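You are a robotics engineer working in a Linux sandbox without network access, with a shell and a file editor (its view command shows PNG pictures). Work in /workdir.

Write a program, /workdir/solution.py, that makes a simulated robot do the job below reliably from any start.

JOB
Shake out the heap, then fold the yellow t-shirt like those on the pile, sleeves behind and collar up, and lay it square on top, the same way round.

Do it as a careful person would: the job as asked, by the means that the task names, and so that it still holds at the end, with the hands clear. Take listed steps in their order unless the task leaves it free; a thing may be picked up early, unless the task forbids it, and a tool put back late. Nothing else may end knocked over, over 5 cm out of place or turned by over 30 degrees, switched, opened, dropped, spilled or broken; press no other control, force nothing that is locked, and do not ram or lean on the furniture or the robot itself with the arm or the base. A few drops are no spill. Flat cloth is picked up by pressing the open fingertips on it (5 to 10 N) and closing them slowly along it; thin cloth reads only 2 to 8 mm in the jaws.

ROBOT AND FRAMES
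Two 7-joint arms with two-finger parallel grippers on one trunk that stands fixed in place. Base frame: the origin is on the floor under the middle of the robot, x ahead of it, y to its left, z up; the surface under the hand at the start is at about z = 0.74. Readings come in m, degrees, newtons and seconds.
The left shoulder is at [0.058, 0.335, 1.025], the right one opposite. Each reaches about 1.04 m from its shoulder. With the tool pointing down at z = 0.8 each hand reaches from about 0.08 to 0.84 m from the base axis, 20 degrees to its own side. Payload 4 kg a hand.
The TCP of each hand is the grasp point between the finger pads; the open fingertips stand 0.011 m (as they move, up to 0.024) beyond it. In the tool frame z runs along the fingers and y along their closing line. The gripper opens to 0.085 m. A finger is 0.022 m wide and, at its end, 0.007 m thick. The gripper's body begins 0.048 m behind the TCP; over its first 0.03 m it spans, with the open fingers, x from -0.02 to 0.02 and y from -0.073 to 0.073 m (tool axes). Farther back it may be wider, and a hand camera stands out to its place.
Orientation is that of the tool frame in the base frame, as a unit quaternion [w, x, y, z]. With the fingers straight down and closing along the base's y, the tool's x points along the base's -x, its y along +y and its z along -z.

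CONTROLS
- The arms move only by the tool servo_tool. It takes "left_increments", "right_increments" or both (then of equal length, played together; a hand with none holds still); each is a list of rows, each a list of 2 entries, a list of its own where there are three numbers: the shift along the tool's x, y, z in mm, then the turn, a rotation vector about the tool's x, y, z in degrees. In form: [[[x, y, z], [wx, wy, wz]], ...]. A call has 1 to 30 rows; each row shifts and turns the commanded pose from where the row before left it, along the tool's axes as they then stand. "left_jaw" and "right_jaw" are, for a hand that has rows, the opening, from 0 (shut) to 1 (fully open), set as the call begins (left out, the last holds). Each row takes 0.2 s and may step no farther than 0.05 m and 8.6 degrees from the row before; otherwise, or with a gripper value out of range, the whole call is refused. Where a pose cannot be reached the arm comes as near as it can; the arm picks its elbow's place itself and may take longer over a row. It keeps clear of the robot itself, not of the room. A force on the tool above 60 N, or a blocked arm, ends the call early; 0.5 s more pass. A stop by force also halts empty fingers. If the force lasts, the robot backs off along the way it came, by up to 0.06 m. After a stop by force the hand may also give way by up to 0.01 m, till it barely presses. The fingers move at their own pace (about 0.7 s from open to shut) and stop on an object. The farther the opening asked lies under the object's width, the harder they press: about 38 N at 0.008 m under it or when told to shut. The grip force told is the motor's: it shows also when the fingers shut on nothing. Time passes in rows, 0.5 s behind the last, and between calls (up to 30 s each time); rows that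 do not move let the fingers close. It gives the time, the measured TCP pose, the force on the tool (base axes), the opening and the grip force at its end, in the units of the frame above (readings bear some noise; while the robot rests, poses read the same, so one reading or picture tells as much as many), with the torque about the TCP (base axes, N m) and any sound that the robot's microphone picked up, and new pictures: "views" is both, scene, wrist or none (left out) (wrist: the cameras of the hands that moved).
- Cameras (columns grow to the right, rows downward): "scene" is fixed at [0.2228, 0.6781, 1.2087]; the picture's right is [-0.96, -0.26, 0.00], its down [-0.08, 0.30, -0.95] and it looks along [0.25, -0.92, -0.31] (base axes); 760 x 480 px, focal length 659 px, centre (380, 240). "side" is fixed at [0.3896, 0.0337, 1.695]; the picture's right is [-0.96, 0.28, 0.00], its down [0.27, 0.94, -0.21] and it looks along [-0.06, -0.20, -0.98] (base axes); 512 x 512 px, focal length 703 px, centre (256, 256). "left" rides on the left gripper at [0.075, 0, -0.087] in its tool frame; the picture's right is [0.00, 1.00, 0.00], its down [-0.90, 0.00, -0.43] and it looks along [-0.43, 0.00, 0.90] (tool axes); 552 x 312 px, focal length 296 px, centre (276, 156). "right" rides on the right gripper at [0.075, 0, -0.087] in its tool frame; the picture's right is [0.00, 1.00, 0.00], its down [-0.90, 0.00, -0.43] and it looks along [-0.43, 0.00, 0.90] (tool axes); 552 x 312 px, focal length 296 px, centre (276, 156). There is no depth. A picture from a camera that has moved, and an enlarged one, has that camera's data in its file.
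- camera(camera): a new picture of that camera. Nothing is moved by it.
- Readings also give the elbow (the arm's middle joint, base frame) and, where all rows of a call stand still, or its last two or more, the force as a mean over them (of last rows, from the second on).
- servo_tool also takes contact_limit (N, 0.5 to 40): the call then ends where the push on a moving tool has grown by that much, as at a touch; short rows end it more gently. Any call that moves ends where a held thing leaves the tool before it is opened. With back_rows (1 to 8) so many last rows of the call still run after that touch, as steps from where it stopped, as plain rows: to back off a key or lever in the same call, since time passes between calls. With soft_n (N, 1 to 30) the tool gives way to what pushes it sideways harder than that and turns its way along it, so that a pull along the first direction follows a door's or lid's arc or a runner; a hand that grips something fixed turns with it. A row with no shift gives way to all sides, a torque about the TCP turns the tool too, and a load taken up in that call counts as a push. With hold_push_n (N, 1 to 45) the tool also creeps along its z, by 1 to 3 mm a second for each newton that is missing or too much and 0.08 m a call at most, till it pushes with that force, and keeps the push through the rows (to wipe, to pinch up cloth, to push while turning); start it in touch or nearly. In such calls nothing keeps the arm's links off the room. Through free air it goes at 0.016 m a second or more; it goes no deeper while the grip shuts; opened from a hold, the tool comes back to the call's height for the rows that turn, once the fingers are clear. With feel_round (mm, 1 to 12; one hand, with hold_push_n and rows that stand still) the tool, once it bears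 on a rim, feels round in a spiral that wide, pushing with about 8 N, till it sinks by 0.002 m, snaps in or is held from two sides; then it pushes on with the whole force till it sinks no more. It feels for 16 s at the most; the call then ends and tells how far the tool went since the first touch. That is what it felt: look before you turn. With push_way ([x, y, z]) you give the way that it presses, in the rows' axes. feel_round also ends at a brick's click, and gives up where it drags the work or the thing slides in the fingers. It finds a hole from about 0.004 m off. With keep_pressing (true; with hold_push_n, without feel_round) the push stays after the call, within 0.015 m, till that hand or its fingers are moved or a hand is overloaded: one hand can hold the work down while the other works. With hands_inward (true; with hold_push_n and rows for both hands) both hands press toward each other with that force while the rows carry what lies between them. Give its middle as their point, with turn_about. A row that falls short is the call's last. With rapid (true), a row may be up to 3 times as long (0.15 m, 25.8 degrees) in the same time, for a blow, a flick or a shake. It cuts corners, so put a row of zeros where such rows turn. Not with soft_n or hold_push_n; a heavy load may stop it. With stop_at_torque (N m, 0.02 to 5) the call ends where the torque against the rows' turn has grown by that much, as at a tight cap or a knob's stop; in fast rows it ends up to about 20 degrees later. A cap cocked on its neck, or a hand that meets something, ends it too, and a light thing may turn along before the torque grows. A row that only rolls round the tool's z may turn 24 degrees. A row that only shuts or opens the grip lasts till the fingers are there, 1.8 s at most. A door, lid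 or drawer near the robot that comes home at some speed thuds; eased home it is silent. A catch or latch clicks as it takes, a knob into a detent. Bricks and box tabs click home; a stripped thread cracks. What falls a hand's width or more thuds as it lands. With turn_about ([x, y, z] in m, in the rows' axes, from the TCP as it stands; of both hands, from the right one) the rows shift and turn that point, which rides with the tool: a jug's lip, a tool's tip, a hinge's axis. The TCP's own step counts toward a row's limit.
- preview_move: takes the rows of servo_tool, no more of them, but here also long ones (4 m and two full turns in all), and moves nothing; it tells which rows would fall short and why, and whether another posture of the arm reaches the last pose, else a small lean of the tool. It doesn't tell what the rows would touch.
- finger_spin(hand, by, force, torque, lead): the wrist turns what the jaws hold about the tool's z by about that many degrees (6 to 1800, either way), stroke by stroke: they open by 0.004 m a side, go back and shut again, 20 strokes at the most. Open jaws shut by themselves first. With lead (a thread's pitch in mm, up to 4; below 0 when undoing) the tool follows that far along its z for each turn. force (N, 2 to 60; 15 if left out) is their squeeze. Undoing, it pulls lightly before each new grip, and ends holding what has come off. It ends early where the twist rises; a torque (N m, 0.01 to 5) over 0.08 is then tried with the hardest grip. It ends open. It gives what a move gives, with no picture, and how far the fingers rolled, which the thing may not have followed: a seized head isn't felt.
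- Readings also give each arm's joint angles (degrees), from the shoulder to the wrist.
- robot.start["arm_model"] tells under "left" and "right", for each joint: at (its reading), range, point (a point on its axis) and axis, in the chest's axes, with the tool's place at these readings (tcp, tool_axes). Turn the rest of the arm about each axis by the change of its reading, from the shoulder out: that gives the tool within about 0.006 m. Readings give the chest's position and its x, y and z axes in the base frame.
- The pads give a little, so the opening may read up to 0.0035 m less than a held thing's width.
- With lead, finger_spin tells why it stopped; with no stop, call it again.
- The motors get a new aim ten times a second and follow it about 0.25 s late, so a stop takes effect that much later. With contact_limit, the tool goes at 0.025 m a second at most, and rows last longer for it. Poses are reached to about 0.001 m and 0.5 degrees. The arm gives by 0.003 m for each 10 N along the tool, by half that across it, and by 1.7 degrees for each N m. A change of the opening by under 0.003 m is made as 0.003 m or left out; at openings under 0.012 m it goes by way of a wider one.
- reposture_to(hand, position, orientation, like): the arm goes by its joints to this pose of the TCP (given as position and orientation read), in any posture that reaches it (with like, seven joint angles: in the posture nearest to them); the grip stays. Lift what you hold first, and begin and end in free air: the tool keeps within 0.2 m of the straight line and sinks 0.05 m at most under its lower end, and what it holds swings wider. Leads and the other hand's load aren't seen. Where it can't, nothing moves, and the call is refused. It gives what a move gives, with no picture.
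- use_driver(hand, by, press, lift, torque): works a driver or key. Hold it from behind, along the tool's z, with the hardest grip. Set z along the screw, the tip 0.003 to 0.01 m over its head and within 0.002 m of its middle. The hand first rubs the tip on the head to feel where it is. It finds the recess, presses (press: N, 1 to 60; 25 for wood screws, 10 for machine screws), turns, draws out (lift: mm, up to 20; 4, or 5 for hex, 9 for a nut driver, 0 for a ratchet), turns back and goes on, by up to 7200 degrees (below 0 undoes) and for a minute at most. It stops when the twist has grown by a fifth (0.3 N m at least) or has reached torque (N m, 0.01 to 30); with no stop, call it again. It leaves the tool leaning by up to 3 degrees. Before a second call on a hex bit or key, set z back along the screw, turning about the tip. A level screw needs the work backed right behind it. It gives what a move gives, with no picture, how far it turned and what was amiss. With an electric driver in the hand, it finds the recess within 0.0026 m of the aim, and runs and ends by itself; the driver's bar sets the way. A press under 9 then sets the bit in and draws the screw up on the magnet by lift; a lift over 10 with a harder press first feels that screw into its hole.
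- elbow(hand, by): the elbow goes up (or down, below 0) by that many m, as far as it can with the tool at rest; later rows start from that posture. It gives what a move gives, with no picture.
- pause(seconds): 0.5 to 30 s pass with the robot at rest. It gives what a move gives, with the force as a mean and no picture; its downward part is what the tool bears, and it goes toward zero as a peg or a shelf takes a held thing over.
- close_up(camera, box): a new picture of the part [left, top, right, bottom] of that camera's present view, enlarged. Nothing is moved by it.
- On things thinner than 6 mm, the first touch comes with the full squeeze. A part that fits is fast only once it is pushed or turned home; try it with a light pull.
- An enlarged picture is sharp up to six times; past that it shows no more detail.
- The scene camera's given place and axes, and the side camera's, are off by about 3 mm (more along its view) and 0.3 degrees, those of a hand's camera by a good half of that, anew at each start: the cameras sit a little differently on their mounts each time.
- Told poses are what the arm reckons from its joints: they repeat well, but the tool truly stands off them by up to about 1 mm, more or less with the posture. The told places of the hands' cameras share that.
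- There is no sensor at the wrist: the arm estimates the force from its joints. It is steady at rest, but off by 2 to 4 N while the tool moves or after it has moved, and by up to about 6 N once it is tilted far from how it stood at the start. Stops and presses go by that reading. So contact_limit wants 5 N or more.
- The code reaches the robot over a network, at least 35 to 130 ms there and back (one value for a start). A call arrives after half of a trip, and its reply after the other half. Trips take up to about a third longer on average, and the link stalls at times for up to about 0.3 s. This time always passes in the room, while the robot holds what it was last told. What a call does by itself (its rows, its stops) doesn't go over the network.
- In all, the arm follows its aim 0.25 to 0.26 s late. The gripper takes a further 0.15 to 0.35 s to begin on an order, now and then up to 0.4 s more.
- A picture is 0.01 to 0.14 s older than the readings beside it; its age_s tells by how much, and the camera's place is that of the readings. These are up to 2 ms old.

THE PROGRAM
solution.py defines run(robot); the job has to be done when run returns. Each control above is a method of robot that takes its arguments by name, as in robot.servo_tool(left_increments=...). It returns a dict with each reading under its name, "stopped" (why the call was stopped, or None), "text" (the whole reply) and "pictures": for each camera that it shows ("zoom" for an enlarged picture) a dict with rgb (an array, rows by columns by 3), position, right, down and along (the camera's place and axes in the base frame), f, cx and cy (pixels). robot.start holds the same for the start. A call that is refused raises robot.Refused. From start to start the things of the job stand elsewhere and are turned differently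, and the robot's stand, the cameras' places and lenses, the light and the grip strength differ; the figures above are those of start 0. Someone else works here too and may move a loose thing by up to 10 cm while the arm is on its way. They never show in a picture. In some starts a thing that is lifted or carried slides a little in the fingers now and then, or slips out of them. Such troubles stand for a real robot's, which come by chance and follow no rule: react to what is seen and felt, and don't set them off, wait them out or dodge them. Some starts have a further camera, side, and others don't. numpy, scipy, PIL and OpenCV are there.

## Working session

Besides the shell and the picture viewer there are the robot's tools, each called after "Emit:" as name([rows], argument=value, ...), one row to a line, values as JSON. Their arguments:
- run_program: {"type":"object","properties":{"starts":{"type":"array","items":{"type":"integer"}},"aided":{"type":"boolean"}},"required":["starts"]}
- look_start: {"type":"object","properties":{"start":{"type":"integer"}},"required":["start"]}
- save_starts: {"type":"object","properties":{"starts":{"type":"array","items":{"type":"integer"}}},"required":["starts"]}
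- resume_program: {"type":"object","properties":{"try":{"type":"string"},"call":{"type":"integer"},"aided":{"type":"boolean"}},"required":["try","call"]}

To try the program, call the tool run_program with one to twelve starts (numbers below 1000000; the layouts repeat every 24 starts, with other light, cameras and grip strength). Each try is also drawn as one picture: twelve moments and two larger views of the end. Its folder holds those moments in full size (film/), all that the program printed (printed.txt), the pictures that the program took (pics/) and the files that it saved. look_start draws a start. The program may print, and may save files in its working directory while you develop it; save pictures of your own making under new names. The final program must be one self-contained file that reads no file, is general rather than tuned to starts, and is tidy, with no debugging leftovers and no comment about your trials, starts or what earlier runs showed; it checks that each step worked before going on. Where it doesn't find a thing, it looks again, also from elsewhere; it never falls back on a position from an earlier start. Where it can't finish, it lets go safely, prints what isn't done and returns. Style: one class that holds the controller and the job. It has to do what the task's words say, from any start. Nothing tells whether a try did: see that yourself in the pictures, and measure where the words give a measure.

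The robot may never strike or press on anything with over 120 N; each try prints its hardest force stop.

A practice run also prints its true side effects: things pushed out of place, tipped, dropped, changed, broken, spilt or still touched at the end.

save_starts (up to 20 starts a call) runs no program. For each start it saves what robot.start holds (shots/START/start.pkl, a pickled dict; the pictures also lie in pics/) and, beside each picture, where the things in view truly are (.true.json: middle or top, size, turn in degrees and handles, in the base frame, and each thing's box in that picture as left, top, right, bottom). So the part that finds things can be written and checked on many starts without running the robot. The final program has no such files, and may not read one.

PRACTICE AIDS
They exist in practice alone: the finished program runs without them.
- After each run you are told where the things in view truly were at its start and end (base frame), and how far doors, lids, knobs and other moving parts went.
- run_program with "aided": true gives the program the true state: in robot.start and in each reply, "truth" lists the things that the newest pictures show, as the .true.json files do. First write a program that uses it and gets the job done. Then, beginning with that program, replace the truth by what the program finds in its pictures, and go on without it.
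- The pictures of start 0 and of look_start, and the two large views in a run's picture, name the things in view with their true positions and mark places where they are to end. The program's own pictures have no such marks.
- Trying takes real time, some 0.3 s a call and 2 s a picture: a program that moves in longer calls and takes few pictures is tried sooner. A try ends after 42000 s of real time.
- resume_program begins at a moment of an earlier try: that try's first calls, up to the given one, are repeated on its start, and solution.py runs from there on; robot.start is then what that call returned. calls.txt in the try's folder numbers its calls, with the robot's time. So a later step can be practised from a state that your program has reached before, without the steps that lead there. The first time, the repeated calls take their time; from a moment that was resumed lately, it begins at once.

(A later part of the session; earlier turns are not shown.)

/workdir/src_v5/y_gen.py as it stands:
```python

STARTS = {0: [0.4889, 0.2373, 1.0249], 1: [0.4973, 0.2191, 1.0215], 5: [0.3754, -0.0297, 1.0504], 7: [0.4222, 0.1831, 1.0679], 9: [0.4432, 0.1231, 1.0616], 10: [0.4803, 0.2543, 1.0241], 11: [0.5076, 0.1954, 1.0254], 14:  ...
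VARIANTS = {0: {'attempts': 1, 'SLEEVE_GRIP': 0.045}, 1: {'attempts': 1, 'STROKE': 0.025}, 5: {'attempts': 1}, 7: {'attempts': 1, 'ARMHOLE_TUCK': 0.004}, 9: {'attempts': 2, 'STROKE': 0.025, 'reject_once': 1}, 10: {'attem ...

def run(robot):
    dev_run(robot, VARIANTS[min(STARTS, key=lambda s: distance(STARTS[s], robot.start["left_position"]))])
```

```bash
cd /workdir; cat src/d_job.py
```

```text
    # ------------------------------------------------------------------ shaking out

    def choose_places(self):
        """Choose the sideways middle of the free room, and the handiest place in it to lay the shirt for folding."""
        pile = self.pile.corners()[:, 1]
        rooms = (pile.max() + 0.275, self.left_end - 0.26), (self.right_end + 0.26, pile.min() - 0.275)
        low, high = max(rooms, key=lambda room: room[1] - room[0])
        self.work_y = float(np.clip(0.0, low, high)) if low < high else (low + high) / 2

        hem, neck, half = -SHIRT_LENGTH / 2, SHIRT_LENGTH / 2, SHIRT_WIDTH / 2
        flank = [*np.linspace((hem, half), (0.03, half), 5), (0.03, 0.19), (neck - 0.07, 0.2), (neck, 0.06), (neck + 0.02, 0.05)]
        rim = np.array([(along, side * aside) for along, aside in flank for side in (1, -1)])
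        both, sides = np.array([[1, 1], [1, -1]]), np.array([[hem + 0.018, half - 0.013], [neck - ARMHOLE, half + 0.015]])
        moves = [       # weight, price of being out of reach, points, their goals and the way the fingers close, in the shirt's axes
            (0.3, 100, both * (hem, half - 0.015), both * (hem, half - 0.015), (0, 1)),
            *((1, 5, sides * side, sides * side * (1, 0.4), (0, 1)) for side in both),
            (1, 5, both * (neck - 0.04, 0.068), both * (hem, 0.068), (1, 0)),
            (1, 5, both * (hem + 0.04, 0.068), both * (hem + 0.04, 0.068), (1, 0))]

        def cost(place):
            points = place.points(rim)
            gaps = np.r_[points.min(0) - (self.near + 0.02, self.right_end + 0.02), (self.far - 0.08, self.left_end - 0.02) - points.max(0),
                         self.pile.outside(points).min() - 0.055]
            efforts = [weight * min(effort(dict(zip(hands, place.points(grips)))) for hands in (HANDS, HANDS[::-1])) for weight, _, grips, *_ in moves]
            return 1000 * np.maximum(-gaps, 0).sum() + 15 * max(0.025 - gaps[-1], 0) + sum(efforts)

        def handicap(place):
            return sum(price for _, price, grips, goals, closing in moves
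                       if not self.share_out(place.points(grips), place.point(*closing) - place.middle, place.points(goals)))

        places = [Rectangle(np.array([self.near + x, self.work_y + y]), direction(turn), SHIRT_LENGTH, SHIRT_WIDTH)
                  for x in np.arange(0.225, 0.29, 0.015) for y in np.arange(-0.1, 0.11, 0.02) for turn in range(135, 226, 5)]
        least = np.inf
        for price, place in sorted(((cost(place), place) for place in places), key=lambda offer: offer[0])[:100]:
            if price < least and (price := price + handicap(place)) < least:
                least, self.flat_place = price, place

    @staticmethod
    def pair(middle, turn, span):
        """Two points for the hands, their line turned so far from lying crosswise."""
        return {hand: middle + SIDE[hand] * span / 2 * direction(90 + turn) for hand in HANDS}

    def swing(self, points, middle, turn, heights):
        """A course that carries two points to another middle and turn without changing their span."""
        start, first, span = (points[LEFT] + points[RIGHT]) / 2, bearing(points), distance(*points.values())
        return [(self.pair(start + (middle - start) * share, first + (turn - first) * share, span), np.interp(share, (0, 1), heights))
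                for share in np.linspace(0, 1, 2 + int(abs(turn - first) / 25))]

    def spread(self, view, corners, closing, goals, start, hang):
        """Lift the shirt by two corners, draw it taut, shake it and trail it out from start until the corners lie at their goals.

        Returns where the corners are laid, or None if the arms cannot take it on.
        """
        plan = self.share_out(corners, closing, goals)
        if not plan:
            return None
        points = self.pinch(plan[0], closing, plan[1], SPREAD_BITE, MAP[view["shirt"]].mean(0))
        turn, end = bearing(plan[1]), np.mean(goals, axis=0)
        way, shaking, high = unit(end - start), np.array([min(self.near + 0.28, 0.6), self.work_y]), hang + 0.13
        self.lead(self.swing(points, shaking, turn, (0.17, high)), 0.07)
        span = self.stretch(max(distance(*goals), distance(*corners)))
        self.lead([(self.pair(shaking, turn, span), high)])
        self.shake()
        self.lead([(self.pair(start, turn, span), hang + 0.03), (self.pair(end - 0.09 * way, turn, span), 0.07)], 0.06)
        self.lead([(self.pair(end - 0.03 * way, turn, span), 0.025), (self.pair(end, turn, span), 0.01)], 0.03)
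        self.let_go()
        return list(self.pair(end, turn, span).values())

    @staticmethod
    def shows_front(view):
        return area(view["blue"]) > 0.0025

    def has_room(self, place):
        """Whether the shirt fits on the table beside the pile in a place."""
        rim = place._replace(width=place.width + 0.06).corners()
        rim = np.concatenate(np.linspace(rim, np.roll(rim, 1, axis=0), 8))
        return self.pile.outside(rim).min() > 0.04 and self.right_end < rim[:, 1].min() and rim[:, 1].max() < self.left_end

    def spread_by_hem(self, view, shirt):
        """Take the hem's corners and lay the shirt on its front: in the place for folding, or crosswise if that is too far a turn.

        Returns the place, or None.
        """
        near_hem = view["shirt"] & (shirt.local(MAP)[0] < 0.05 - shirt.length / 2)
        corners = [tip(near_hem, unit(side * across(shirt.up) - shirt.up), 0.006) + shirt.up * 0.008 - side * across(shirt.up) * 0.012
                   for side in ((-1, 1) if self.shows_front(view) else (1, -1))]
        crosswise = [self.flat_place._replace(middle=np.array([self.near + 0.24, self.work_y + y]), up=direction(turn))
                     for turn in (-100, 100, -85, 85) for y in np.sign(turn) * np.arange(0, 0.25, 0.06)]
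        for place in [self.flat_place, *filter(self.has_room, crosswise)]:
            goals = [place.point(-place.length / 2, side * (place.width - 0.035) / 2) for side in (1, -1)]
            if self.spread(view, corners, corners[0] - corners[1], goals, place.point(place.length / 2 + 0.04, 0), place.length - 0.01):
                return place
        return None

    def free_corners(self, view):
        """The corners of the outline that the fingers can get at, each as (point to pinch, outward direction, sharpness)."""
        return [(point - 0.017 * way, way, sharpness) for point, way, sharpness in self.find_corners(view["shirt"])
                if self.pile.outside(point) > 0.035 and self.near + 0.005 < point[0] < self.far - 0.06]

    def spread_by_corners(self, view, shirt, held):
        """Take the sleeves, or else the two corners that lie farthest apart, but not those held last. Returns where they are laid, or None."""
        pairs = sorted(itertools.combinations(self.free_corners(view), 2),
                       key=lambda pair: -distance(pair[0][0] + 0.017 * pair[0][1], pair[1][0] + 0.017 * pair[1][1]) - pair[0][2] - pair[1][2])
        pairs = [(first[0], second[0]) for first, second in pairs[:6]]
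        if shirt:
            upper = view["shirt"] & (shirt.local(MAP)[0] > 0)
            pairs.insert(0, [tip(upper, unit(side * across(shirt.up) + 0.3 * shirt.up), 0.03) for side in (1, -1)])
        goals = list(self.pair(np.array([self.near + 0.065, self.work_y]), 0, SLEEVE_SPAN + 0.02).values())
        start = np.array([min(self.far - 0.08, 0.86), self.work_y])
        for pair in pairs:
            first, second = sorted(pair, key=lambda point: -point[1])
            if distance(first, second) < 0.12 or held and all(min(distance(point, other) for other in held) < 0.06 for point in pair):
                continue
            for corners in ((first, second), (second, first)):
                if laid := self.spread(view, corners, across(first - second), goals, start, 0.3):
                    return laid
        return None

    def toss_by_corner(self, view):
        middle = MAP[view["shirt"]].mean(0)
        corners = sorted(self.free_corners(view), key=lambda corner: -distance(corner[0], middle))[:3] or [(middle, direction(0), 0)]
        self.toss(*corners[self.chance.integers(len(corners))][:2], middle)

    def toss(self, point, way, middle, floor=0.0):
        """Pinch the shirt with one hand along a plane vector, lift it, shake it and trail it out across the free room."""
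        side = -1.0 if point[1] > middle[1] else 1.0
        start, end = (np.array([self.near + 0.22, self.work_y + side * y]) for y in (-0.2, 0.22))
        plan = self.share_out([point], way, [end])
        if not plan:
            raise Setback("the shirt is out of reach")
        (hand, point), = self.pinch(plan[0], way, plan[1], SPREAD_BITE, middle, floor + 0.004 + 0.25 * floor).items()
        self.lead([({hand: point}, 0.2 + 3 * floor), ({hand: (start + end) / 2}, 0.56)], 0.07)
        self.shake()
        self.lead([({hand: start}, 0.5), ({hand: end - [0, 0.04 * side]}, 0.08)], 0.06)
        self.lead([({hand: end}, 0.012)])
        self.let_go()

    def lies_ready(self, view, shirt):
        """Whether the shirt lies on its front in the place for folding, with body, shoulders and collar spread out to their full size."""
        if self.shows_front(view) or shirt.up @ self.flat_place.up < 0.95 or distance(shirt.middle, self.flat_place.middle) > 0.06:
            return False
        along, aside = shirt.local(outline(view["shirt"]))
        below_top = shirt.length / 2 - along
        flanks, shoulders = aside[(along > 0.025 - shirt.length / 2) & (below_top > 0.2)], aside[abs(below_top - 0.06) < 0.004]
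        tips_along, tips_aside = shirt.local(self.find_collar(view, shirt))
        return (abs(shirt.length - SHIRT_LENGTH) < 0.022 and abs(abs(flanks) - shirt.width / 2).max() < 0.02
                and min(shoulders.max(), -shoulders.min()) > 0.115 and tips_along.min() > shirt.length / 2 - 0.015
                and abs(tips_aside.mean()) < 0.025 and abs(np.ptp(tips_aside) - COLLAR_WIDTH) < 0.025)

    def shake_out(self):
        """Shake the shirt and spread it until it lies ready for folding. Returns its view and its rectangle, from mid-hem to mid-collar."""
        held, repeats = None, 0
        while True:
            view = self.look()
            shirt = self.find_hem(view)
            if shirt and self.lies_ready(view, shirt):
                hem = shirt.point(-shirt.length / 2, 0)
                up = unit(self.find_collar(view, shirt).mean(0) - hem)
                return view, shirt._replace(middle=hem + up * shirt.length / 2, up=up)
            if not self.spreads_left:
                raise GiveUp("the shirt could not be shaken out flat")
            self.spreads_left -= 1
            try:
                place = shirt and repeats < 2 and self.spread_by_hem(view, shirt)
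                if place:
                    held, repeats = None, repeats + (place is self.flat_place)
                    continue
                held, repeats = self.spread_by_corners(view, shirt, held), 0
                if not held:
                    self.toss_by_corner(view)
            except Setback as setback:
                print("Shaking out anew:", setback)
                self.put_down()

    # ------------------------------------------------------------------ folding

    def turn_over(self, choices, crease, way, bite, stroke, height=0.004, landing=0.012):
        """Pinch the cloth and lay it over a crease, given by its middle and the way across it.

        Of the choices, each a list of one or two points, the first that the arms can take on is pinched. Returns its number of points.
        """
        def goal(point):
            beyond = (crease - point) @ way
            return point + way * max(2 * beyond - bite / 2, beyond + bite / 2)

        plan = next(filter(None, (self.share_out(points, way, [goal(point) + stroke * way for point in points]) for points in choices)), None)
        if not plan:
            raise Setback("the fold is out of reach")
        starts = self.pinch(plan[0], way, plan[1], bite, np.mean(list(plan[1].values()), axis=0) + 0.1 * way, height)
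        middle = np.mean(list(starts.values()), axis=0)
        ends = {hand: goal(point) + 0.002 * unit(point - middle) for hand, point in starts.items()}
        radius = {hand: distance(starts[hand], ends[hand]) / 2 for hand in starts}
        self.lead([({hand: starts[hand] + (ends[hand] - starts[hand]) * (1 - np.cos(angle)) / 2 for hand in starts},
                    {hand: height + (landing - height) * angle / np.pi + 0.95 * radius[hand] * np.sin(angle) for hand in starts})
                   for angle in np.linspace(0, np.pi, 7 + int(max(radius.values()) / 0.025))[1:]])
        self.let_go(stroke * way)
        return len(starts)

    def fold_side(self, view, shirt, side):
        """Fold one side onto the back by the hem's corner and the sleeve, then whatever still sticks out beyond the pile's width."""
        half = self.pile.width / 2
        marks = [0.018 - shirt.length / 2, shirt.length / 2 - ARMHOLE]
        crease = np.c_[marks, side * (half + np.array([HEM_ALLOWANCE, ARMHOLE_ALLOWANCE]))]
        for turn in range(5):
            along, aside = shirt.local(MAP[view["shirt"]])
            if marks:
                points = [shirt.point(at, side * min((side * aside[abs(along - at) < 0.008]).max() - SIDE_BITE / 2, shirt.width / 2 + SLEEVE_GRIP))
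                          for at in marks]
            elif (side * aside).max() > half + 0.012:
                points = [tip(view["shirt"], side * across(shirt.up), 0.006) - side * across(shirt.up) * (SIDE_BITE / 2 - 0.002)]
            else:
                return view, shirt
            if turn == 4:
                break
            low, high = shirt.points(crease)
            try:
                marks = marks[self.turn_over([points, points[:1]], low, -side * across(unit(high - low)), SIDE_BITE, SIDE_STROKE):]
            except Setback as setback:
                print("Looking at the side anew:", setback)
                self.let_go()
            before, view = view, self.look()
            shirt = self.follow(shirt, before["shirt"], view["shirt"], lambda along, aside: side * aside < 0.06)
        raise Setback("a side does not stay folded")

    def fold_in_half(self, view, shirt):
        """Lay the shoulders over onto the hem, so that the front with the collar comes on top."""
        strip = fit_rectangle(view["shirt"], shirt.up)
        if abs(strip.width - self.pile.width) > 0.03 or abs(strip.length - shirt.length) > 0.03:
            raise Setback("the sides are not folded to the pile's width")
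        out = strip.width / 2 - 0.02
        left, middle, right = (strip.point(end_of(view["shirt"], strip, at) - INSET - HALF_BITE / 2, at) for at in (out, 0, -out))
        crease = strip.point(strip.length * (0.5 - UPPER_SHARE), 0)
        self.turn_over([[left, right], [middle]], crease, -strip.up, HALF_BITE, HALF_STROKE, 0.008, HALF_LANDING)
        return -strip.up

    # ------------------------------------------------------------------ stacking

    def find_packet(self, up):
        """The folded shirt on the table, as its view and its rectangle from the crease up; up is roughly the way to its collar."""
        view = self.look()
        packet = fit_rectangle(view["shirt"], up)
        if (area(view["blue"]) < 0.002 or packet.up @ up < 0.95 or abs(packet.length - self.pile.length) > 0.04
                or abs(packet.width - self.pile.width) > 0.035 or packet.outside(outline(view["shirt"])).max() > 0.03):
            raise Setback("the shirt is not folded like those on the pile")
        along, aside = packet.local(outline(view["shirt"]))
        edge = (abs(aside) < packet.width / 2 - 0.015) & (along < 0)
        slant, offset = np.polyfit(aside[edge], along[edge], 1)
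        up = unit(packet.up - slant * across(packet.up))
        packet = packet._replace(middle=packet.point(offset, 0) + up * packet.length / 2, up=up)
        along, aside = packet.local(outline(view["shirt"]))
        flanks = [np.median(aside[(abs(along) < 0.07) & (side * aside > 0)]) for side in (1, -1)]
        return view, packet._replace(middle=packet.point(0, np.mean(flanks)), width=np.ptp(flanks))

    def carry(self, packet, along, aside, bite):
        """Lift the folded shirt by both sides, so far along it, and lay it on the pile, its hanging end first. Returns whether the arms could."""
        end, level = np.sign(along), self.pile_top - TABLE_Z
        grips = np.array([(along, aside), (along, -aside)])
        plan = self.share_out(packet.points(grips), packet.up, self.pile.points(grips))
        if not plan:
            return False
        points = self.pinch(plan[0], packet.up, plan[1], bite, packet.middle, 0.01)

        def over_pile(short):
            return {hand: self.pile.point(*packet.local(point - end * (short + bite / 2) * packet.up)) for hand, point in points.items()}

        hang = packet.length / 2 + abs(along)
        high, start = hang + level + 0.045, over_pile(hang + DRAG)
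        lifted = {hand: point - along * packet.up for hand, point in points.items()}
        self.lead([(lifted, high)])
        self.lead(self.swing(lifted, np.mean(list(start.values()), axis=0), bearing(start), (high, high)))
        self.lead([(start, level + hang + 0.01), (over_pile(0.03), level + 0.055), (over_pile(0), level + 0.032), (over_pile(0), level + 0.018)], 0.025)
        self.let_go(opening=bite - 0.004)
        return True

    def lies_square(self):
        """Whether the shirt on top of the pile shows its print like the one below, with nothing hanging over."""
        picture = self.picture_over(self.pile.middle)
        try:
            sun, up, waves = self.find_print(picture, self.pile_top + 0.025)
        except Setback:
            return False
        pile_sun, pile_up, pile_waves = self.pile_print
        cloth = blobs(morph(self.classify(picture, self.pile_top + 0.01)["yellow"], cv2.MORPH_OPEN, 0.002), 0)[0]
        return (abs((sun - pile_sun) @ self.pile.up) < 0.025 and abs((sun - pile_sun) @ across(self.pile.up)) < 0.018
                and up @ pile_up > np.cos(np.radians(12)) and waves > 0.7 * pile_waves and self.pile.outside(MAP[cloth]).max() < 0.02)

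    def stack(self, up, last_attempt):
        """Lay the folded shirt on the pile; if it does not lie neatly there, take it off again."""
        self.look_at_pile()
        view, packet = self.find_packet(up)
        out = packet.width / 2 - 0.024
        shoulders = min(packet.length / 2 - 0.02, *(end_of(view["shirt"], packet, at) for at in (out, -out)))
        if not (BY_SHOULDERS and self.carry(packet, shoulders - INSET - STACK_BITE / 2, out, STACK_BITE)
                or self.carry(packet, (CREASE_BITE - packet.length) / 2, packet.width / 2 - 0.018, CREASE_BITE)):
            raise Setback("the pile is out of reach")
        if self.lies_square():
            return
        if last_attempt:
            raise GiveUp("the shirt lies on the pile, but not neatly")
        self.toss(self.pile.point(0.02, 0), self.pile.up, self.pile.point(-0.05, 0), self.pile_top - TABLE_Z)
        raise Setback("the shirt did not lie neatly on the pile")

    # ------------------------------------------------------------------ the job

    def work(self, attempts=3):
        for attempt in range(1, attempts + 1):
            try:
                self.survey()
                view, shirt = self.shake_out()
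                for side in (1, -1):
                    view, shirt = self.fold_side(view, shirt, side)
                self.stack(self.fold_in_half(view, shirt), attempt == attempts)
                return
            except (Setback, ValueError, self.robot.Refused) as setback:
                print("Beginning anew:", setback)
                self.put_down()
        raise GiveUp("the shirt is not folded and not on the pile")
```

```bash
cd /workdir; cat src/z_dev.py; echo -----; cat src/y_final.py src/y_gen.py src/y_run.py; echo ----; cat gen.py mk.sh mk_run.sh ed.py; echo ----; cat mk_mock.py
```

```text
import time, builtins
class Dev(Folder):
    V = {}
    def __init__(self, robot):
        self.t0 = time.time(); self.k = 0; self.truths = {}; self.view = None
        self.logf = open("log.txt", "w")
        self.reading = robot.start
        outer = self
        globals()["print"] = lambda *a: outer.log("PRINT", *a)
        class Spy:
            start = robot.start; Refused = robot.Refused; n = 0
            def __getattr__(s, name):
                def call(**kw):
                    r = getattr(robot, name)(**kw); s.n += 1
                    for t in r.get("truth") or []: outer.truths[t["name"]] = t
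                    odd = {k: str(v)[:60] for k, v in r.items() if not k.startswith(("left_", "right_", "chest", "left joints", "right joints", "stopped in")) and k not in ("text", "clock", "pictures", "truth", "stops so far") and v is not None and "times" not in k}
                    if "clock" in r:
                        f = lambda v, n=3: " ".join(f"{x:.{n}f}" for x in v)
                        outer.log(f"#{s.n} {name} rows={len(kw.get('left_increments') or kw.get('right_increments') or [])}", {k: v for k, v in kw.items() if "incr" not in k and "jaw" not in k and k not in ("position", "orientation", "like")}, *[f"| {h[0]} {f(r[h+'_position'],4)} E {f(r[h+'_elbow'],2) if h+'_elbow' in r else ''} F {f(r[h+'_contact_force'],1)} w {r[h+'_width']*1000:.1f}" for h in HANDS if h + "_increments" in kw or name == "elbow"], ("ODD " + str(odd)) if odd else "", clock=r["clock"])
                    return r
                return call
        super().__init__(Spy())
    def log(self, *a, clock=None):
        builtins.print(f"[{time.time()-self.t0:5.0f} {clock or self.reading.get('clock', 0):5.1f}]", *a, file=self.logf, flush=True)
    def note(self, *a):
        self.log("NOTE", *[f"R({x.middle.round(3)} {heading(x.up):.1f} L{x.length:.3f} W{x.width:.3f})" if isinstance(x, Rectangle) else np.round(x, 3) if isinstance(x, (np.ndarray, float)) else x for x in a])
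    def choose_places(self):
        super().choose_places()
        if "flat_turn" in self.V: self.flat_place = self.flat_place._replace(up=direction(self.V["flat_turn"]))
        self.note(self.near, self.far, self.right_end, self.left_end, self.pile, self.pile_top, self.work_y, self.flat_place)
    def look_at_pile(self):
        super().look_at_pile(); self.note("pile", self.pile, "call", self.robot.n)
    def look(self):
        self.view = super().look(); self.show("look"); return self.view
    def find_hem(self, view):
        shirt = super().find_hem(view); self.note("hem", shirt)
        if self.V.pop("toss_first", 0):
            self.toss_by_corner(view); view.update(self.look()); return self.find_hem(view)
        return shirt
    def shake_out(self):
        r = super().shake_out(); self.note("flat", r[1], "call", self.robot.n); return r
    def fold_side(self, *a):
        r = super().fold_side(*a); self.note("side", r[1], "strip", fit_rectangle(r[0]["shirt"], r[1].up), "call", self.robot.n); return r
    def find_packet(self, up):
        try: p = super().find_packet(up)
        finally: self.note("packet fit", fit_rectangle(self.view["shirt"], up), area(self.view["blue"]))
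        self.note("packet", p[1]); return p
    def snap(self, name):
        try:
            r = self.robot.camera(camera="scene"); self.j = getattr(self, "j", 0) + 1
            cv2.imwrite(f"c{self.j}_{name}.jpg", r["pictures"]["scene"]["rgb"][..., ::-1])
        except Exception as e: self.log("snap failed", e)
    def lead(self, *a):
        import sys
        super().lead(*a)
        if sys._getframe(1).f_code.co_name == "carry" and self.V.get("snap", 1): self.snap("carry")
    def stretch(self, *a):
        s = super().stretch(*a); self.note("span", s); return s
    def share_out(self, points, closing, goals):
        import sys
        if len(points) == 2 and sys._getframe(1).f_code.co_name in self.V.get("one_hand", ()): return None
        return super().share_out(points, closing, goals)
    def plan_grips(self, points, closing, goals):
        try: return super().plan_grips(points, closing, goals)
        except Setback as e:
            if self.flat_place: self.log("NOPLAN", e, {h[0]: (points[h].round(2).tolist(), goals[h].round(2).tolist()) for h in points})
            raise
    def pinch(self, points, closing, *a, **k):
        st = {h: self.level_stance(h, p, closing) for h, p in points.items()}
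        self.log("PINCH", {h[0]: (points[h].round(3).tolist(), round(float(l - heading(closing))), round(float(np.linalg.norm(t)))) for h, (l, t) in st.items()})
        self.show("look", points.values(), again=True)
        r = super().pinch(points, closing, *a, **k)
        self.note("held", [self.reading[h + "_width"] for h in r], "RETRY" * any(distance(r[h], points[h]) > 1e-4 for h in r))
        return r
    def show(self, name, points=(), again=False):
        self.k += not again; view = self.view
        img = cv2.resize(view["image"][..., ::-1], None, fx=2, fy=2, interpolation=cv2.INTER_CUBIC)
        px = lambda p: tuple((cell_of(p[:2])[::-1] * 2 + 0.5).round().astype(int).tolist())
        cs, _ = cv2.findContours(view["shirt"].astype(np.uint8), cv2.RETR_LIST, cv2.CHAIN_APPROX_NONE)
        cv2.drawContours(img, [c * 2 for c in cs], -1, (255, 0, 255), 1)
        for p in points: cv2.circle(img, px(p), 6, (0, 0, 255), 2)
        t = self.truths.get("yellow t-shirt")
        if t:
            for p, s in zip(t["own_corners"] + [t["neck"]], "HhSsN"): cv2.putText(img, s, px(np.array(p) + [-0.006, 0.006, 0]), 0, 0.6, (255, 255, 0), 2)
            if not again: self.log("TRUTH", self.k, {k: v for k, v in t.items() if k not in ("name", "corners")})
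        c = (cell_of(MAP[view["shirt"]].min(0) / 2 + MAP[view["shirt"]].max(0) / 2)[::-1] * 2).tolist()
        if not again: np.savez_compressed(f"s{self.k:02d}.npz", shirt=view["shirt"], blue=view["blue"], light=(view.get("light", view["shirt"]) * morph(view["shirt"], cv2.MORPH_DILATE, 0.01)).astype(np.float16))
        cv2.imwrite(f"s{self.k:02d}.png", cv2.getRectSubPix(img, (540, 540), tuple(c)))
    def lies_square(self):
        ok = super().lies_square()
        picture = self.reading["pictures"][LEFT if self.pile.middle[1] > 0.1 else RIGHT]
        try:
            sun, up, waves = self.find_print(picture, self.pile_top + 0.025)
            cloth = blobs(morph(self.classify(picture, self.pile_top + 0.01)["yellow"], cv2.MORPH_OPEN, 0.002), 0)[0]
            self.note("square", ok, "sun", np.array(self.pile.local(sun)) - self.pile.local(self.pile_print[0]), "turn", heading(up) - heading(self.pile_print[1]), "waves", waves / self.pile_print[2], "over", self.pile.outside(MAP[cloth]).max())
        except Setback: self.note("square: no print")
        self.log("TRUTH end", self.truths.get("yellow t-shirt"))
        pic = self.enlarge(LEFT if self.pile.middle[1] > 0.1 else RIGHT, picture, self.pile._replace(length=0.26, width=0.26).corners(), self.pile_top)
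        a, b = np.meshgrid(np.arange(.15, -.15, -.3 / 540), np.arange(.15, -.15, -.3 / 540), indexing="ij")
        o = np.dstack([self.pile.point(a[..., None], b[..., None]), np.full(a.shape, self.pile_top + 0.015)]) - pic["position"]; d = o @ pic["along"]
        im = cv2.remap(pic["rgb"][..., ::-1].copy(), (pic["cx"] + pic["f"] * (o @ pic["right"]) / d - .5).astype("f"), (pic["cy"] + pic["f"] * (o @ pic["down"]) / d - .5).astype("f"), cv2.INTER_CUBIC)
        np.savez_compressed(f's{self.k+1:02d}_end.npz', im=im); cv2.rectangle(im, (108, 90), (432, 450), (0, 255, 0), 1)
        self.k += 1; cv2.imwrite(f"s{self.k:02d}_end.png", im)
        if self.V.pop("reject_once", 0): return False
        return ok

def dev_run(robot, V):
    d = Dev(robot); d.V = dict(V); d.note("variant", V)
    globals().update({k: v for k, v in V.items() if k.isupper()})
    try:
        d.work(V.get("attempts", 3))
    except Exception:
        import traceback
        d.log(traceback.format_exc()); builtins.print(traceback.format_exc()[-80:])
-----


def run(robot):
    folder = Folder(robot)
    try:
        folder.work()
    except (GiveUp, robot.Refused) as reason:
        with contextlib.suppress(robot.Refused):
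            folder.put_down()
        print("Not done:", reason)

STARTS = {0: [0.4889, 0.2373, 1.0249], 11: [0.5076, 0.1954, 1.0254], 17: [0.4943, 0.2258, 1.0542], 19: [0.4663, 0.2802, 1.0897], 22: [0.4878, 0.2402, 1.0397], 10: [0.4803, 0.2543, 1.0241], 15: [0.4976, 0.2187, 1.009], 9: [0.4432, 0.1231, 1.0616], 2: [0.4976, 0.2173, 1.0335], 3: [0.5095, 0.1906, 1.0237], 12: [0.5018, 0.2078, 1.0459], 5: [0.3754, -0.0297, 1.0504]}
VARIANTS = {0: {'attempts': 1}, 11: {'attempts': 1, 'STACK_BITE': 0.05}, 17: {'attempts': 1, 'STACK_BITE': 0.032, 'SIDE_STROKE': 0.035}, 19: {'attempts': 1, 'HALF_STROKE': 0.065}, 22: {'attempts': 1, 'SIDE_STROKE': 0.035}, 10: {'attempts': 1, 'HALF_STROKE': 0.065, 'STACK_BITE': 0.05}, 15: {'attempts': 1, 'HALF_STROKE': 0.04, 'HALF_LANDING': 0.011}, 9: {'attempts': 1, 'SIDE_STROKE': 0.035, 'HALF_LANDING': 0.011}, 2: {'attempts': 1, 'SIDE_STROKE': 0.035, 'STACK_BITE': 0.05}, 3: {'attempts': 1}, 12: {'attempts': 1, 'STACK_BITE': 0.032, 'HALF_STROKE': 0.065}, 5: {'attempts': 1, 'SIDE_STROKE': 0.035, 'SLEEVE_GRIP': 0.04}}

def run(robot):
    dev_run(robot, VARIANTS[min(STARTS, key=lambda s: distance(STARTS[s], robot.start["left_position"]))])

def run(robot):
    dev_run(robot, {})
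----
import pickle
def gen(VS):
    st={s:pickle.load(open(f'shots/{s}/start.pkl','rb'))['left_position'] for s in VS}
    open('src/y_gen.py','w').write(f'''
STARTS = {st}
VARIANTS = {VS}

def run(robot):
    dev_run(robot, VARIANTS[min(STARTS, key=lambda s: distance(STARTS[s], robot.start["left_position"]))])
''')
cd /workdir; cat src/a_head.py src/b_motion.py src/c_vision.py src/d_job.py src/z_dev.py ${1:-src/y_run.py} > solution.py; python3 -m py_compile solution.py; date
timeout 570 python3 mk_mock.py "$@" 2>&1 | cut -c1-220 | awk '/^IK/{n++; if(n<2)print; next}{print $0, (n?"(IK x" n ")":""); n=0}'
def edit(p, pairs):
    s=open(p).read()
    for a,b in pairs:
        if isinstance(a,tuple):
            i=s.index(a[0]); j=s.index(a[1],i) if a[1] else len(s); s=s[:i]+b+s[j:]
        else:
            assert s.count(a)==1,(p,a,s.count(a)); s=s.replace(a,b)
    open(p,'w').write(s)
----
import sys,os,pickle,numpy as np,cv2,json,glob
sys.path.insert(0,'/workdir'); os.chdir('/workdir')
from mock import *
import solution as S, off
def poly(R,P):
    m=np.zeros(S.MAP.shape[:2],np.uint8); cv2.fillPoly(m,[np.array([S.cell_of(R.point(*p))[::-1] for p in P]).round().astype(np.int32)],1)
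    return dict(shirt=m>0,blue=m>9,image=np.dstack([m*200]*3))
def tee(R,sides=()):
    h=R.length/2
    full=[(-h,.143),(h-.155,.145),(h-.16,.185),(h-.095,.21),(h-.05,.145),(h,.05),(h-.01,0)]; st=[(-h,.087),(h-.02,.087),(h,.05),(h-.01,0)]
    return poly(R,(st if 1 in sides else full)+[(a,-b) for a,b in (st if -1 in sides else full)[::-1]])
GEO={5:(.36,-.782,.286),14:(.41,-.238,.824),4:(.362,-.48,.58),16:(.36,-.584,.482),21:(.214,-.532,.534),6:(.21,-.534,.538),13:(.212,-.586,.484),12:(.262,-.482,.58),8:(.312,-.456,.532),0:(.21,-.53,.53),1:(.21,-.53,.53),11:(.26,-.53,.53),15:(.21,-.48,.48),20:(.26,-.484,.584),23:(.262,-.584,.486),17:(.26,-.48,.48),10:(.26,-.5,.5),9:(.31,-.6,.45),19:(.36,-.48,.48),22:(.36,-.53,.53)}
GEO.update({7:(.36,-.478,.582),10:(.264,-.482,.582),11:(.214,-.536,.534),15:(.26,-.482,.576),17:(.214,-.486,.58),19:(.36,-.484,.582),22:(.314,-.538,.534)})
for s in map(int,sys.argv[1:]):
    os.chdir('/workdir'); m=Mock([]); m.render=lambda h:{}; T=off.true_pile(s); near,right,left=GEO.get(s,(.31,-.53,.53))
    heap=[t for f in glob.glob(f'shots/{s}/pics/*.true.json') for t in json.load(open(f))['things'] if t['name']=='yellow t-shirt'][0]
    os.makedirs('/tmp/mock',exist_ok=True); os.chdir('/tmp/mock')
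    d=S.Dev(m); d.V={}; n=[0]; low=[9,None]; wall=[-9]
    send=d.send
    def spy(poses,*a,**k):
        for h,seq in poses.items():
            for p,R in seq:
                b=p+R.apply(S.HAND_BALLS[1:,:3]); r=S.HAND_BALLS[1:,3]; g=np.maximum(b[:,2]-r-0.789,T.outside(b[:,:2])-r).min(); g=min(g,(b[:,2]-r-.74).min()+.01)
                if g<low[0]: low[:]=g,(n[0],h)
                wall[:]=max(tuple(wall),((b[:,0]+r).max()-near-.572,n[0]))
        return send(poses,*a,**k)
    d.send=spy; d.snap=lambda n:None
    def survey():
        d.withdraw(); d.near,d.far,d.right_end,d.left_end,d.pile,d.pile_top=near,near+.572,right,left,T._replace(length=.186,width=.174),.789
        hand='left' if T.middle[1]>.1 else 'right'; d.picture_over(T.middle+[0,.16 if T.middle[1]<S.SHOULDER[hand][1] else -.16],hand); d.picture_over(T.middle); d.choose_places()
    d.survey=survey; d.measure_pile=lambda p:None; d.lies_square=lambda:bool(d.picture_over(T.middle)) or True
    second=lambda:S.Rectangle(np.array([d.near+.17,d.work_y]),S.direction(177),.385,.285)
    def look():
        y=d.work_y; hand='left' if y>0 else 'right'; y=np.clip(y,S.SHOULDER[hand][1]-.22,S.SHOULDER[hand][1]+.22)
        d.picture_from(hand,(np.array([max(d.near+0.075,0.32),y,1.32]),180.0*S.SIDE[hand],(30,0))); n[0]+=1; p=d.flat_place
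        who=sys._getframe(1); name=who.f_code.co_name
        if name=='shake_out': v=tee(second()) if n[0]<3 else tee(p)
        elif name=='fold_side': v=tee(p,((1,) if who.f_locals['side']==1 else (1,-1))[:2 if not who.f_locals['marks'] else -1])
        else: v=tee(S.Rectangle(p.point(-.105,0),-p.up,.2,.17),(1,-1)); v['blue']=v['shirt']
        d.view=v; return v
    oc=np.array(heap['own_corners'])[:,:2]
    d.find_corners=lambda m:[(c+.01*S.unit(c-heap['centre'][:2]),S.unit(c-heap['centre'][:2]),.01) for c in oc[2:]]
    d.follow=lambda fr,*a:fr
    carry=d.carry
    def c2(p,a,*b):
        ok=carry(p,a,*b); d.by=round(a,3); return ok
    d.carry=c2; d.by=None
    d.look=look; d.find_collar=lambda v,s:s.points(np.array([[.19,.05],[.19,-.05]])); d.find_hem=lambda v,l=None: None if n[0]==1 else second() if n[0]==2 else d.flat_place
    try: d.work(1); res='ok'
    except Exception as e: import traceback; res=traceback.format_exc()[-160:]
    L=open('log.txt').read().splitlines()
    P=[eval(l.split('PINCH')[1]) for l in L if 'PINCH' in l]
    print(s,res,round(m.clock),round(S.heading(d.flat_place.up)),'gap',round(low[0],3),low[1],'wall',round(wall[0],3),wall[1],' '.join('/'.join(f"{v[1]}:{v[2]}" for v in p.values()) for p in P),*[l[13:] for l in L if 'PRINT' in l],'BY',d.by,flush=True)
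```

```bash
cd /workdir; for f in hd.py sw.py stp.py fl.py pk.py pf.py mm.py; do echo "#### $f"; cat $f; done; ls runs | tail -30; ls runs/015_* | head -60
```

```text
#### hd.py
import glob,re,sys
for d in sorted(glob.glob('runs/'+sys.argv[1])):
    out=[]
    L=open(d+'/log.txt').read().splitlines()
    for l in L:
        if 'NOTE held' in l: out.append('/'.join(f'{float(x)*1000:.1f}' for x in re.findall(r'0\.\d+',l.split('held')[1]))+('R' if 'RETRY' in l else ''))
        for k,s in (('NOTE flat','|F|'),('NOTE side','s'),('NOTE packet R','|P|'),(' elbow rows','E')):
            if k in l: out.append(s)
        if 'PRINT' in l: out.append('!'+l.split(':')[-1][:30]+'!')
    print(d[5:].replace('start','').ljust(7),' '.join(out)[:230])
#### sw.py
"""strip widths along the length: sw.py glob..."""
import sys,glob,re,numpy as np
import solution as S
for g in sys.argv[1:]:
  for d in sorted(glob.glob('runs/'+g)):
    k=None; n=0; var=''
    for l in open(d+'/log.txt'):
        if 'NOTE variant' in l: var=l.split('variant')[1].strip().replace("'attempts': 1",'').replace("'",'')
        m=re.search(r'TRUTH (\d+) ',l)
        if m: k=int(m.group(1))
        if 'NOTE flat' in l: n=0
        m=re.search(r'NOTE side R\(\[\s*(\S+)\s+(\S+)\s*\] (\S+) L(\S+) W(\S+)\)',l)
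        if m:
            n+=1
            if n==2:
                x,y,h,L,W=map(float,m.groups()); R=S.Rectangle(np.array([x,y]),S.direction(h),L,W)
                mask=np.load(f'{d}/s{k:02d}.npz')['shirt']; a,b=R.local(S.MAP[mask])
                out=[]
                for at in (-.17,-.09,0,.08,.15):
                    s=b[abs(a-at)<.005]; out.append(f'{s.max()*1000:3.0f}/{-s.min()*1000:3.0f}')
                print(d[5:].ljust(12),' '.join(out),var[:110])
#### stp.py
"""upright crops of the strips: stp.py glob..."""
import sys,glob,re,cv2,numpy as np
ims=[]
for g in sys.argv[1:]:
  for d in sorted(glob.glob('runs/'+g)):
    k=None;n=0
    for l in open(d+'/log.txt'):
        m=re.search(r'TRUTH (\d+) ',l)
        if m: k=int(m.group(1))
        if 'NOTE flat' in l: n=0
        m=re.search(r'strip R\(\[.*?\] (\S+) L(\S+) W(\S+)\)',l)
        if m: n+=1
        if m and n==2:
            i=cv2.imread(f'{d}/s{k:02d}.png'); h=float(m.group(1))
            M=cv2.getRotationMatrix2D((270.,270.),-h,1.15); M[:,2]+=np.array([150,245])-270
            o=cv2.warpAffine(i,M,(300,490),flags=cv2.INTER_CUBIC); o=np.clip(o*min(2.0,215/np.percentile(o[...,2],97)),0,255).astype(np.uint8)
            cv2.putText(o,f"{d[5:].replace('start','')} L{m.group(2)} W{m.group(3)}",(2,12),0,.42,(255,255,255),1); ims.append(o)
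cols=5 if len(ims)<=10 else 6; ims+=[ims[0]*0]*(-len(ims)%cols)
cv2.imwrite('v/m.png',np.vstack([np.hstack(ims[i:i+cols]) for i in range(0,len(ims),cols)]))
#### fl.py
"""upright crops of the flat shirts with truth in my frame: fl.py glob..."""
import sys,glob,re,cv2,numpy as np
import solution as S
ims=[]
for g in sys.argv[1:]:
  for d in sorted(glob.glob('runs/'+g)):
    k=None; txt=''
    for l in open(d+'/log.txt'):
        m=re.search(r'TRUTH (\d+) (.*)',l)
        if m: k=int(m.group(1)); T=eval(m.group(2))
        m=re.search(r'NOTE (flat|side) R\(\[\s*(\S+)\s+(\S+)\s*\] (\S+) L(\S+) W(\S+)\)',l)
        if m:
            x,y,h,L,W=map(float,m.groups()[1:]); R=S.Rectangle(np.array([x,y]),S.direction(h),L,W)
            c=np.array(T['own_corners']); a,b=R.local(c[:,:2])
            txt+=' | '+m.group(1)[0]+' '+' '.join(f'({(L/2-a[i])*1e3:.0f},{b[i]*1e3:.0f},{(c[i,2]-.74)*1e3:.0f})' for i in (2,3))
            if m.group(1)=='flat':
                i=cv2.imread(f'{d}/s{k:02d}.png')
                M=cv2.getRotationMatrix2D((270.,270.),-h,1.15); M[:,2]+=np.array([265,260])-270
                o=cv2.warpAffine(i,M,(530,290),flags=cv2.INTER_CUBIC); o=np.clip(o*min(2.0,215/np.percentile(o[...,2],97)),0,255).astype(np.uint8)
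                cv2.putText(o,f"{d[5:].replace('start','')}",(2,12),0,.42,(255,255,255),1); ims.append(o)
    print(d[5:].replace('start',''),txt)
cols=3; ims+=[ims[0]*0]*(-len(ims)%cols)
cv2.imwrite('v/m.png',np.vstack([np.hstack(ims[i:i+cols]) for i in range(0,len(ims),cols)]))
#### pk.py
"""upright crops of the packet looks: pk.py glob..."""
import sys,glob,re,cv2,numpy as np
ims=[]
for g in sys.argv[1:]:
  for d in sorted(glob.glob('runs/'+g)):
    k=None
    for l in open(d+'/log.txt'):
        m=re.search(r'TRUTH (\d+) ',l)
        if m: k=int(m.group(1))
        m=re.search(r'NOTE packet fit R\(\[.*?\] (\S+) L(\S+) W(\S+)\)',l)
        if m:
            i=cv2.imread(f'{d}/s{k:02d}.png'); h=float(m.group(1))
            M=cv2.getRotationMatrix2D((270.,270.),-h,1.0); M[:,2]+=np.array([130,140])-270
            o=cv2.warpAffine(i,M,(260,280),flags=cv2.INTER_CUBIC); o=np.clip(o*min(2.0,215/np.percentile(o[...,2],97)),0,255).astype(np.uint8)
            cv2.putText(o,f"{d[5:].replace('start','')} L{m.group(2)} W{m.group(3)}",(2,12),0,.42,(255,255,255),1); ims.append(o)
cols=6; ims+=[ims[0]*0]*(-len(ims)%cols)
cv2.imwrite('v/m.png',np.vstack([np.hstack(ims[i:i+cols]) for i in range(0,len(ims),cols)]))
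#### pf.py
"""features of the packets: pf.py glob..."""
import sys,glob,re,cv2,numpy as np
import solution as S
for g in sys.argv[1:]:
  for d in sorted(glob.glob('runs/'+g)):
    k=None
    for l in open(d+'/log.txt'):
        m=re.search(r'TRUTH (\d+) ',l)
        if m: k=int(m.group(1))
        m=re.search(r'NOTE packet fit R\(\[\s*(\S+)\s+(\S+)\s*\] (\S+) L(\S+) W(\S+)\)',l)
        if m:
            x,y,h,L,W=map(float,m.groups()); R=S.Rectangle(np.array([x,y]),S.direction(h),L,W)
            z=np.load(f'{d}/s{k:02d}.npz'); mask=z['shirt']; light=z['light'].astype(float); blue=z['blue']
            a,b=R.local(S.MAP); 
            inner=S.morph(mask,cv2.MORPH_ERODE,.006)
            base=np.median(light[inner&~blue]); sun=S.blobs(S.morph((light>base+.22)&inner,cv2.MORPH_OPEN,.004),0)
            sa,sb,sA=(a[sun[0]].mean(),b[sun[0]].mean(),S.area(sun[0])) if sun else (0,0,0)
            ta,tb=R.local(S.Folder.find_collar(dict(shirt=mask),R))
            dip=ta.min()-a[mask&(abs(b-tb.mean())<.006)].max()
            chest=inner&(a>sa+.025)
            print(d[5:].replace('start','').ljust(7),f'L{L:.3f} W{W:.3f} sun {sa+L/2:.3f} {sb:6.3f} A{sA*1e4:4.1f} tips {ta[0]-sa:.3f} {ta[1]-sa:.3f} gap {np.ptp(tb):.3f} mid {tb.mean():6.3f} dip {dip:6.3f} dark {np.mean(light[chest]<base-.35):.2f} {np.mean(light[chest]<base-.55):.3f} out {R.outside(S.outline(mask)).max():.3f}')
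#### mm.py
"""montage of dev pictures: mm.py PX pattern cols run...   (cols 0: one row a run)"""
import sys, glob, cv2, numpy as np, re
px=int(sys.argv[1]); pat=re.compile(sys.argv[2]); cols=int(sys.argv[3]); rows=[]; ims=[]
def crop(f):
    o=cv2.resize(cv2.imread(f),(px,px),interpolation=cv2.INTER_AREA)
    o=np.clip(o*min(2.0,200/np.percentile(o[...,2],97)),0,255).astype(np.uint8)
    cv2.putText(o,f.split('start')[1].replace('/',' ')[:-4],(2,12),0,0.42,(255,255,255),1); return o
for r in sys.argv[4:]:
    row=[crop(f) for f in sorted(glob.glob(f'runs/{r}/s[0-9]*.png')) if pat.search(f.split('/')[-1])]
    if cols<=0: rows.append(row)
    else: ims+=row
if cols>0: rows=[ims[i:i+cols] for i in range(0,len(ims),cols)]
n=max(map(len,rows)); cv2.imwrite('v/m.png',np.vstack([np.hstack(r+[np.zeros((px,px,3),np.uint8)]*(n-len(r))) for r in rows]))
013_start17
013_start19
013_start22
013_start5
013_start7
013_start9
014_start0
014_start1
014_start10
014_start11
014_start14
014_start15
014_start17
014_start19
014_start22
014_start5
014_start7
014_start9
015_start0
015_start10
015_start11
015_start12
015_start15
015_start17
015_start19
015_start2
015_start22
015_start3
015_start5
015_start9
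runs/015_start0:
calls.txt
film
film.png
log.txt
pics
printed.txt
s01.npz
s01.png
s02.npz
s02.png
s03.npz
s03.png
s04.npz
s04.png
s05.npz
s05.png
s06.npz
s06.png
s07.npz
s07.png
s08.npz
s08.png
s09.npz
s09.png
s10.npz
s10.png
s11.npz
s11.png
s12.npz
s12.png
s13.npz
s13.png
s14.npz
s14.png
s15.npz
s15.png
s16.npz
s16.png
s17.npz
s17.png
solution.py

runs/015_start10:
calls.txt
film
film.png
log.txt
pics
printed.txt
s01.npz
s01.png
s02.npz
s02.png
s03.npz
s03.png
s04.npz
s04.png
s05.npz
s05.png
```

```bash
cd /workdir; cp -r src src_v6; python3 pk.py '015_*' '014_*'; cp v/m.png v/pk.png; python3 mm.py 300 '_end' 5 015_start10 015_start11 015_start15 015_start17 015_start19 015_start2 015_start22 015_start3 015_start5 015_start9; cp v/m.png v/end.png; python3 stp.py '015_*'; cp v/m.png v/stp.png; python3 hd.py '015_*'; python3 sw.py '015_*'
```

```text
015_0   3.2/3.6 E E 4.0/3.6 E 3.6/4.0 E 2.9/4.0 E 3.6/3.6 E 3.2/4.0 E 3.6/3.6 E 2.9/4.0 E 2.9/3.6 E 2.9/4.0 E 3.2/4.9 E 3.2/3.2 E 2.9/4.0 E 4.0/4.0 E 3.6/4.9 E 3.6/4.9
015_10  E 3.2/4.3 E E 3.2/3.2 |F| 4.3/3.5 s E 2.4/4.1 s 3.5/1.9 ! the shirt is not folded like !
015_11  3.9/3.9 E E 3.1/3.6 |F| 3.1/3.6 2.0 s 3.1/5.9 s 2.8/3.1 |P| E 9.5/8.4
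015_12  4.4/3.6 E 2.9/4.4 E 4.0/4.0 E 3.6/3.6 E 2.9/4.4 E 3.6/4.0 E 3.2/4.8 E 3.2/3.6 E 4.0/3.6 E 4.0/3.6 E 3.2/3.6 E 4.0/4.0 E 3.6/4.4 E 3.6/4.0 E 4.4/4.8 E 3.6/3.6
015_15  3.2/3.6 E 4.0/3.6 |F| 4.0/3.6 s E 3.2/3.2 3.2 s 6.0/3.2 |P| E 6.4/6.8
015_17  3.9/3.6 E 3.9/2.8 |F| 4.5/3.6 s 3.1/2.8 s 3.9/4.5 ! the shirt is not folded like !
015_19  4.5/4.5 E 3.5/4.5 |F| E 2.9/8.8 s E 2.9/4.0 s E 4.0/3.2 |P| E 7.2/8.3
015_2   4.3/3.5 E 3.5/4.1 |F| E 3.5/6.4 s E 2.3/4.1 s E 3.5/3.2 |P| E 6.4/6.7
015_22  3.2/4.3 3.2/3.6 |F| 2.9/3.2 s 3.6/5.2 s 3.6/3.2 |P| E 4.3/5.9
015_3   4.5/3.5 E 4.5/4.5 |F| E 3.5/3.5 2.9 s E 2.9/7.7 2.9 s E 4.5/2.6 |P| E 6.4/6.1
015_5   4.0/2.3 3.2/2.3 |F| 2.7/4.8 s 3.2/3.2 s 3.2/3.2 |P| 2.3/5.7
015_9   4.4/3.1 E 3.9/3.9 |F| 4.7/3.1 s 2.1/2.9 s E 2.1/2.9 |P| E 6.5/4.7
015_start10   80/ 90  84/ 96  90/ 93  94/ 89  92/ 88 {, HALF_STROKE: 0.065, STACK_BITE: 0.05}
015_start11   90/ 74  88/ 79  89/ 82  88/ 82  91/ 84 {, STACK_BITE: 0.05}
015_start15   85/ 86  91/ 93  91/ 92  98/ 87  87/ 76 {, HALF_STROKE: 0.04, HALF_LANDING: 0.011}
015_start17   71/ 89  79/ 88  76/ 85  71/ 73  68/ 61 {, STACK_BITE: 0.032, SIDE_STROKE: 0.035}
015_start19   97/ 69  98/ 70  98/ 79  92/ 93  92/ 87 {, HALF_STROKE: 0.065}
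015_start2    78/ 62  79/ 58  77/ 74  85/ 77  79/ 84 {, SIDE_STROKE: 0.035, STACK_BITE: 0.05}
015_start22   90/ 75  85/ 79  76/ 77  74/ 74  66/ 74 {, SIDE_STROKE: 0.035}
015_start3    86/ 93  88/ 81  85/ 88  95/ 89  74/ 89 {}
015_start5    79/ 62  83/ 64  80/ 69  88/ 68  75/ 68 {, SIDE_STROKE: 0.035, SLEEVE_GRIP: 0.04}
015_start9    68/ 92  74/ 93  75/ 86  88/ 79  70/ 79 {, SIDE_STROKE: 0.035, HALF_LANDING: 0.011}
```

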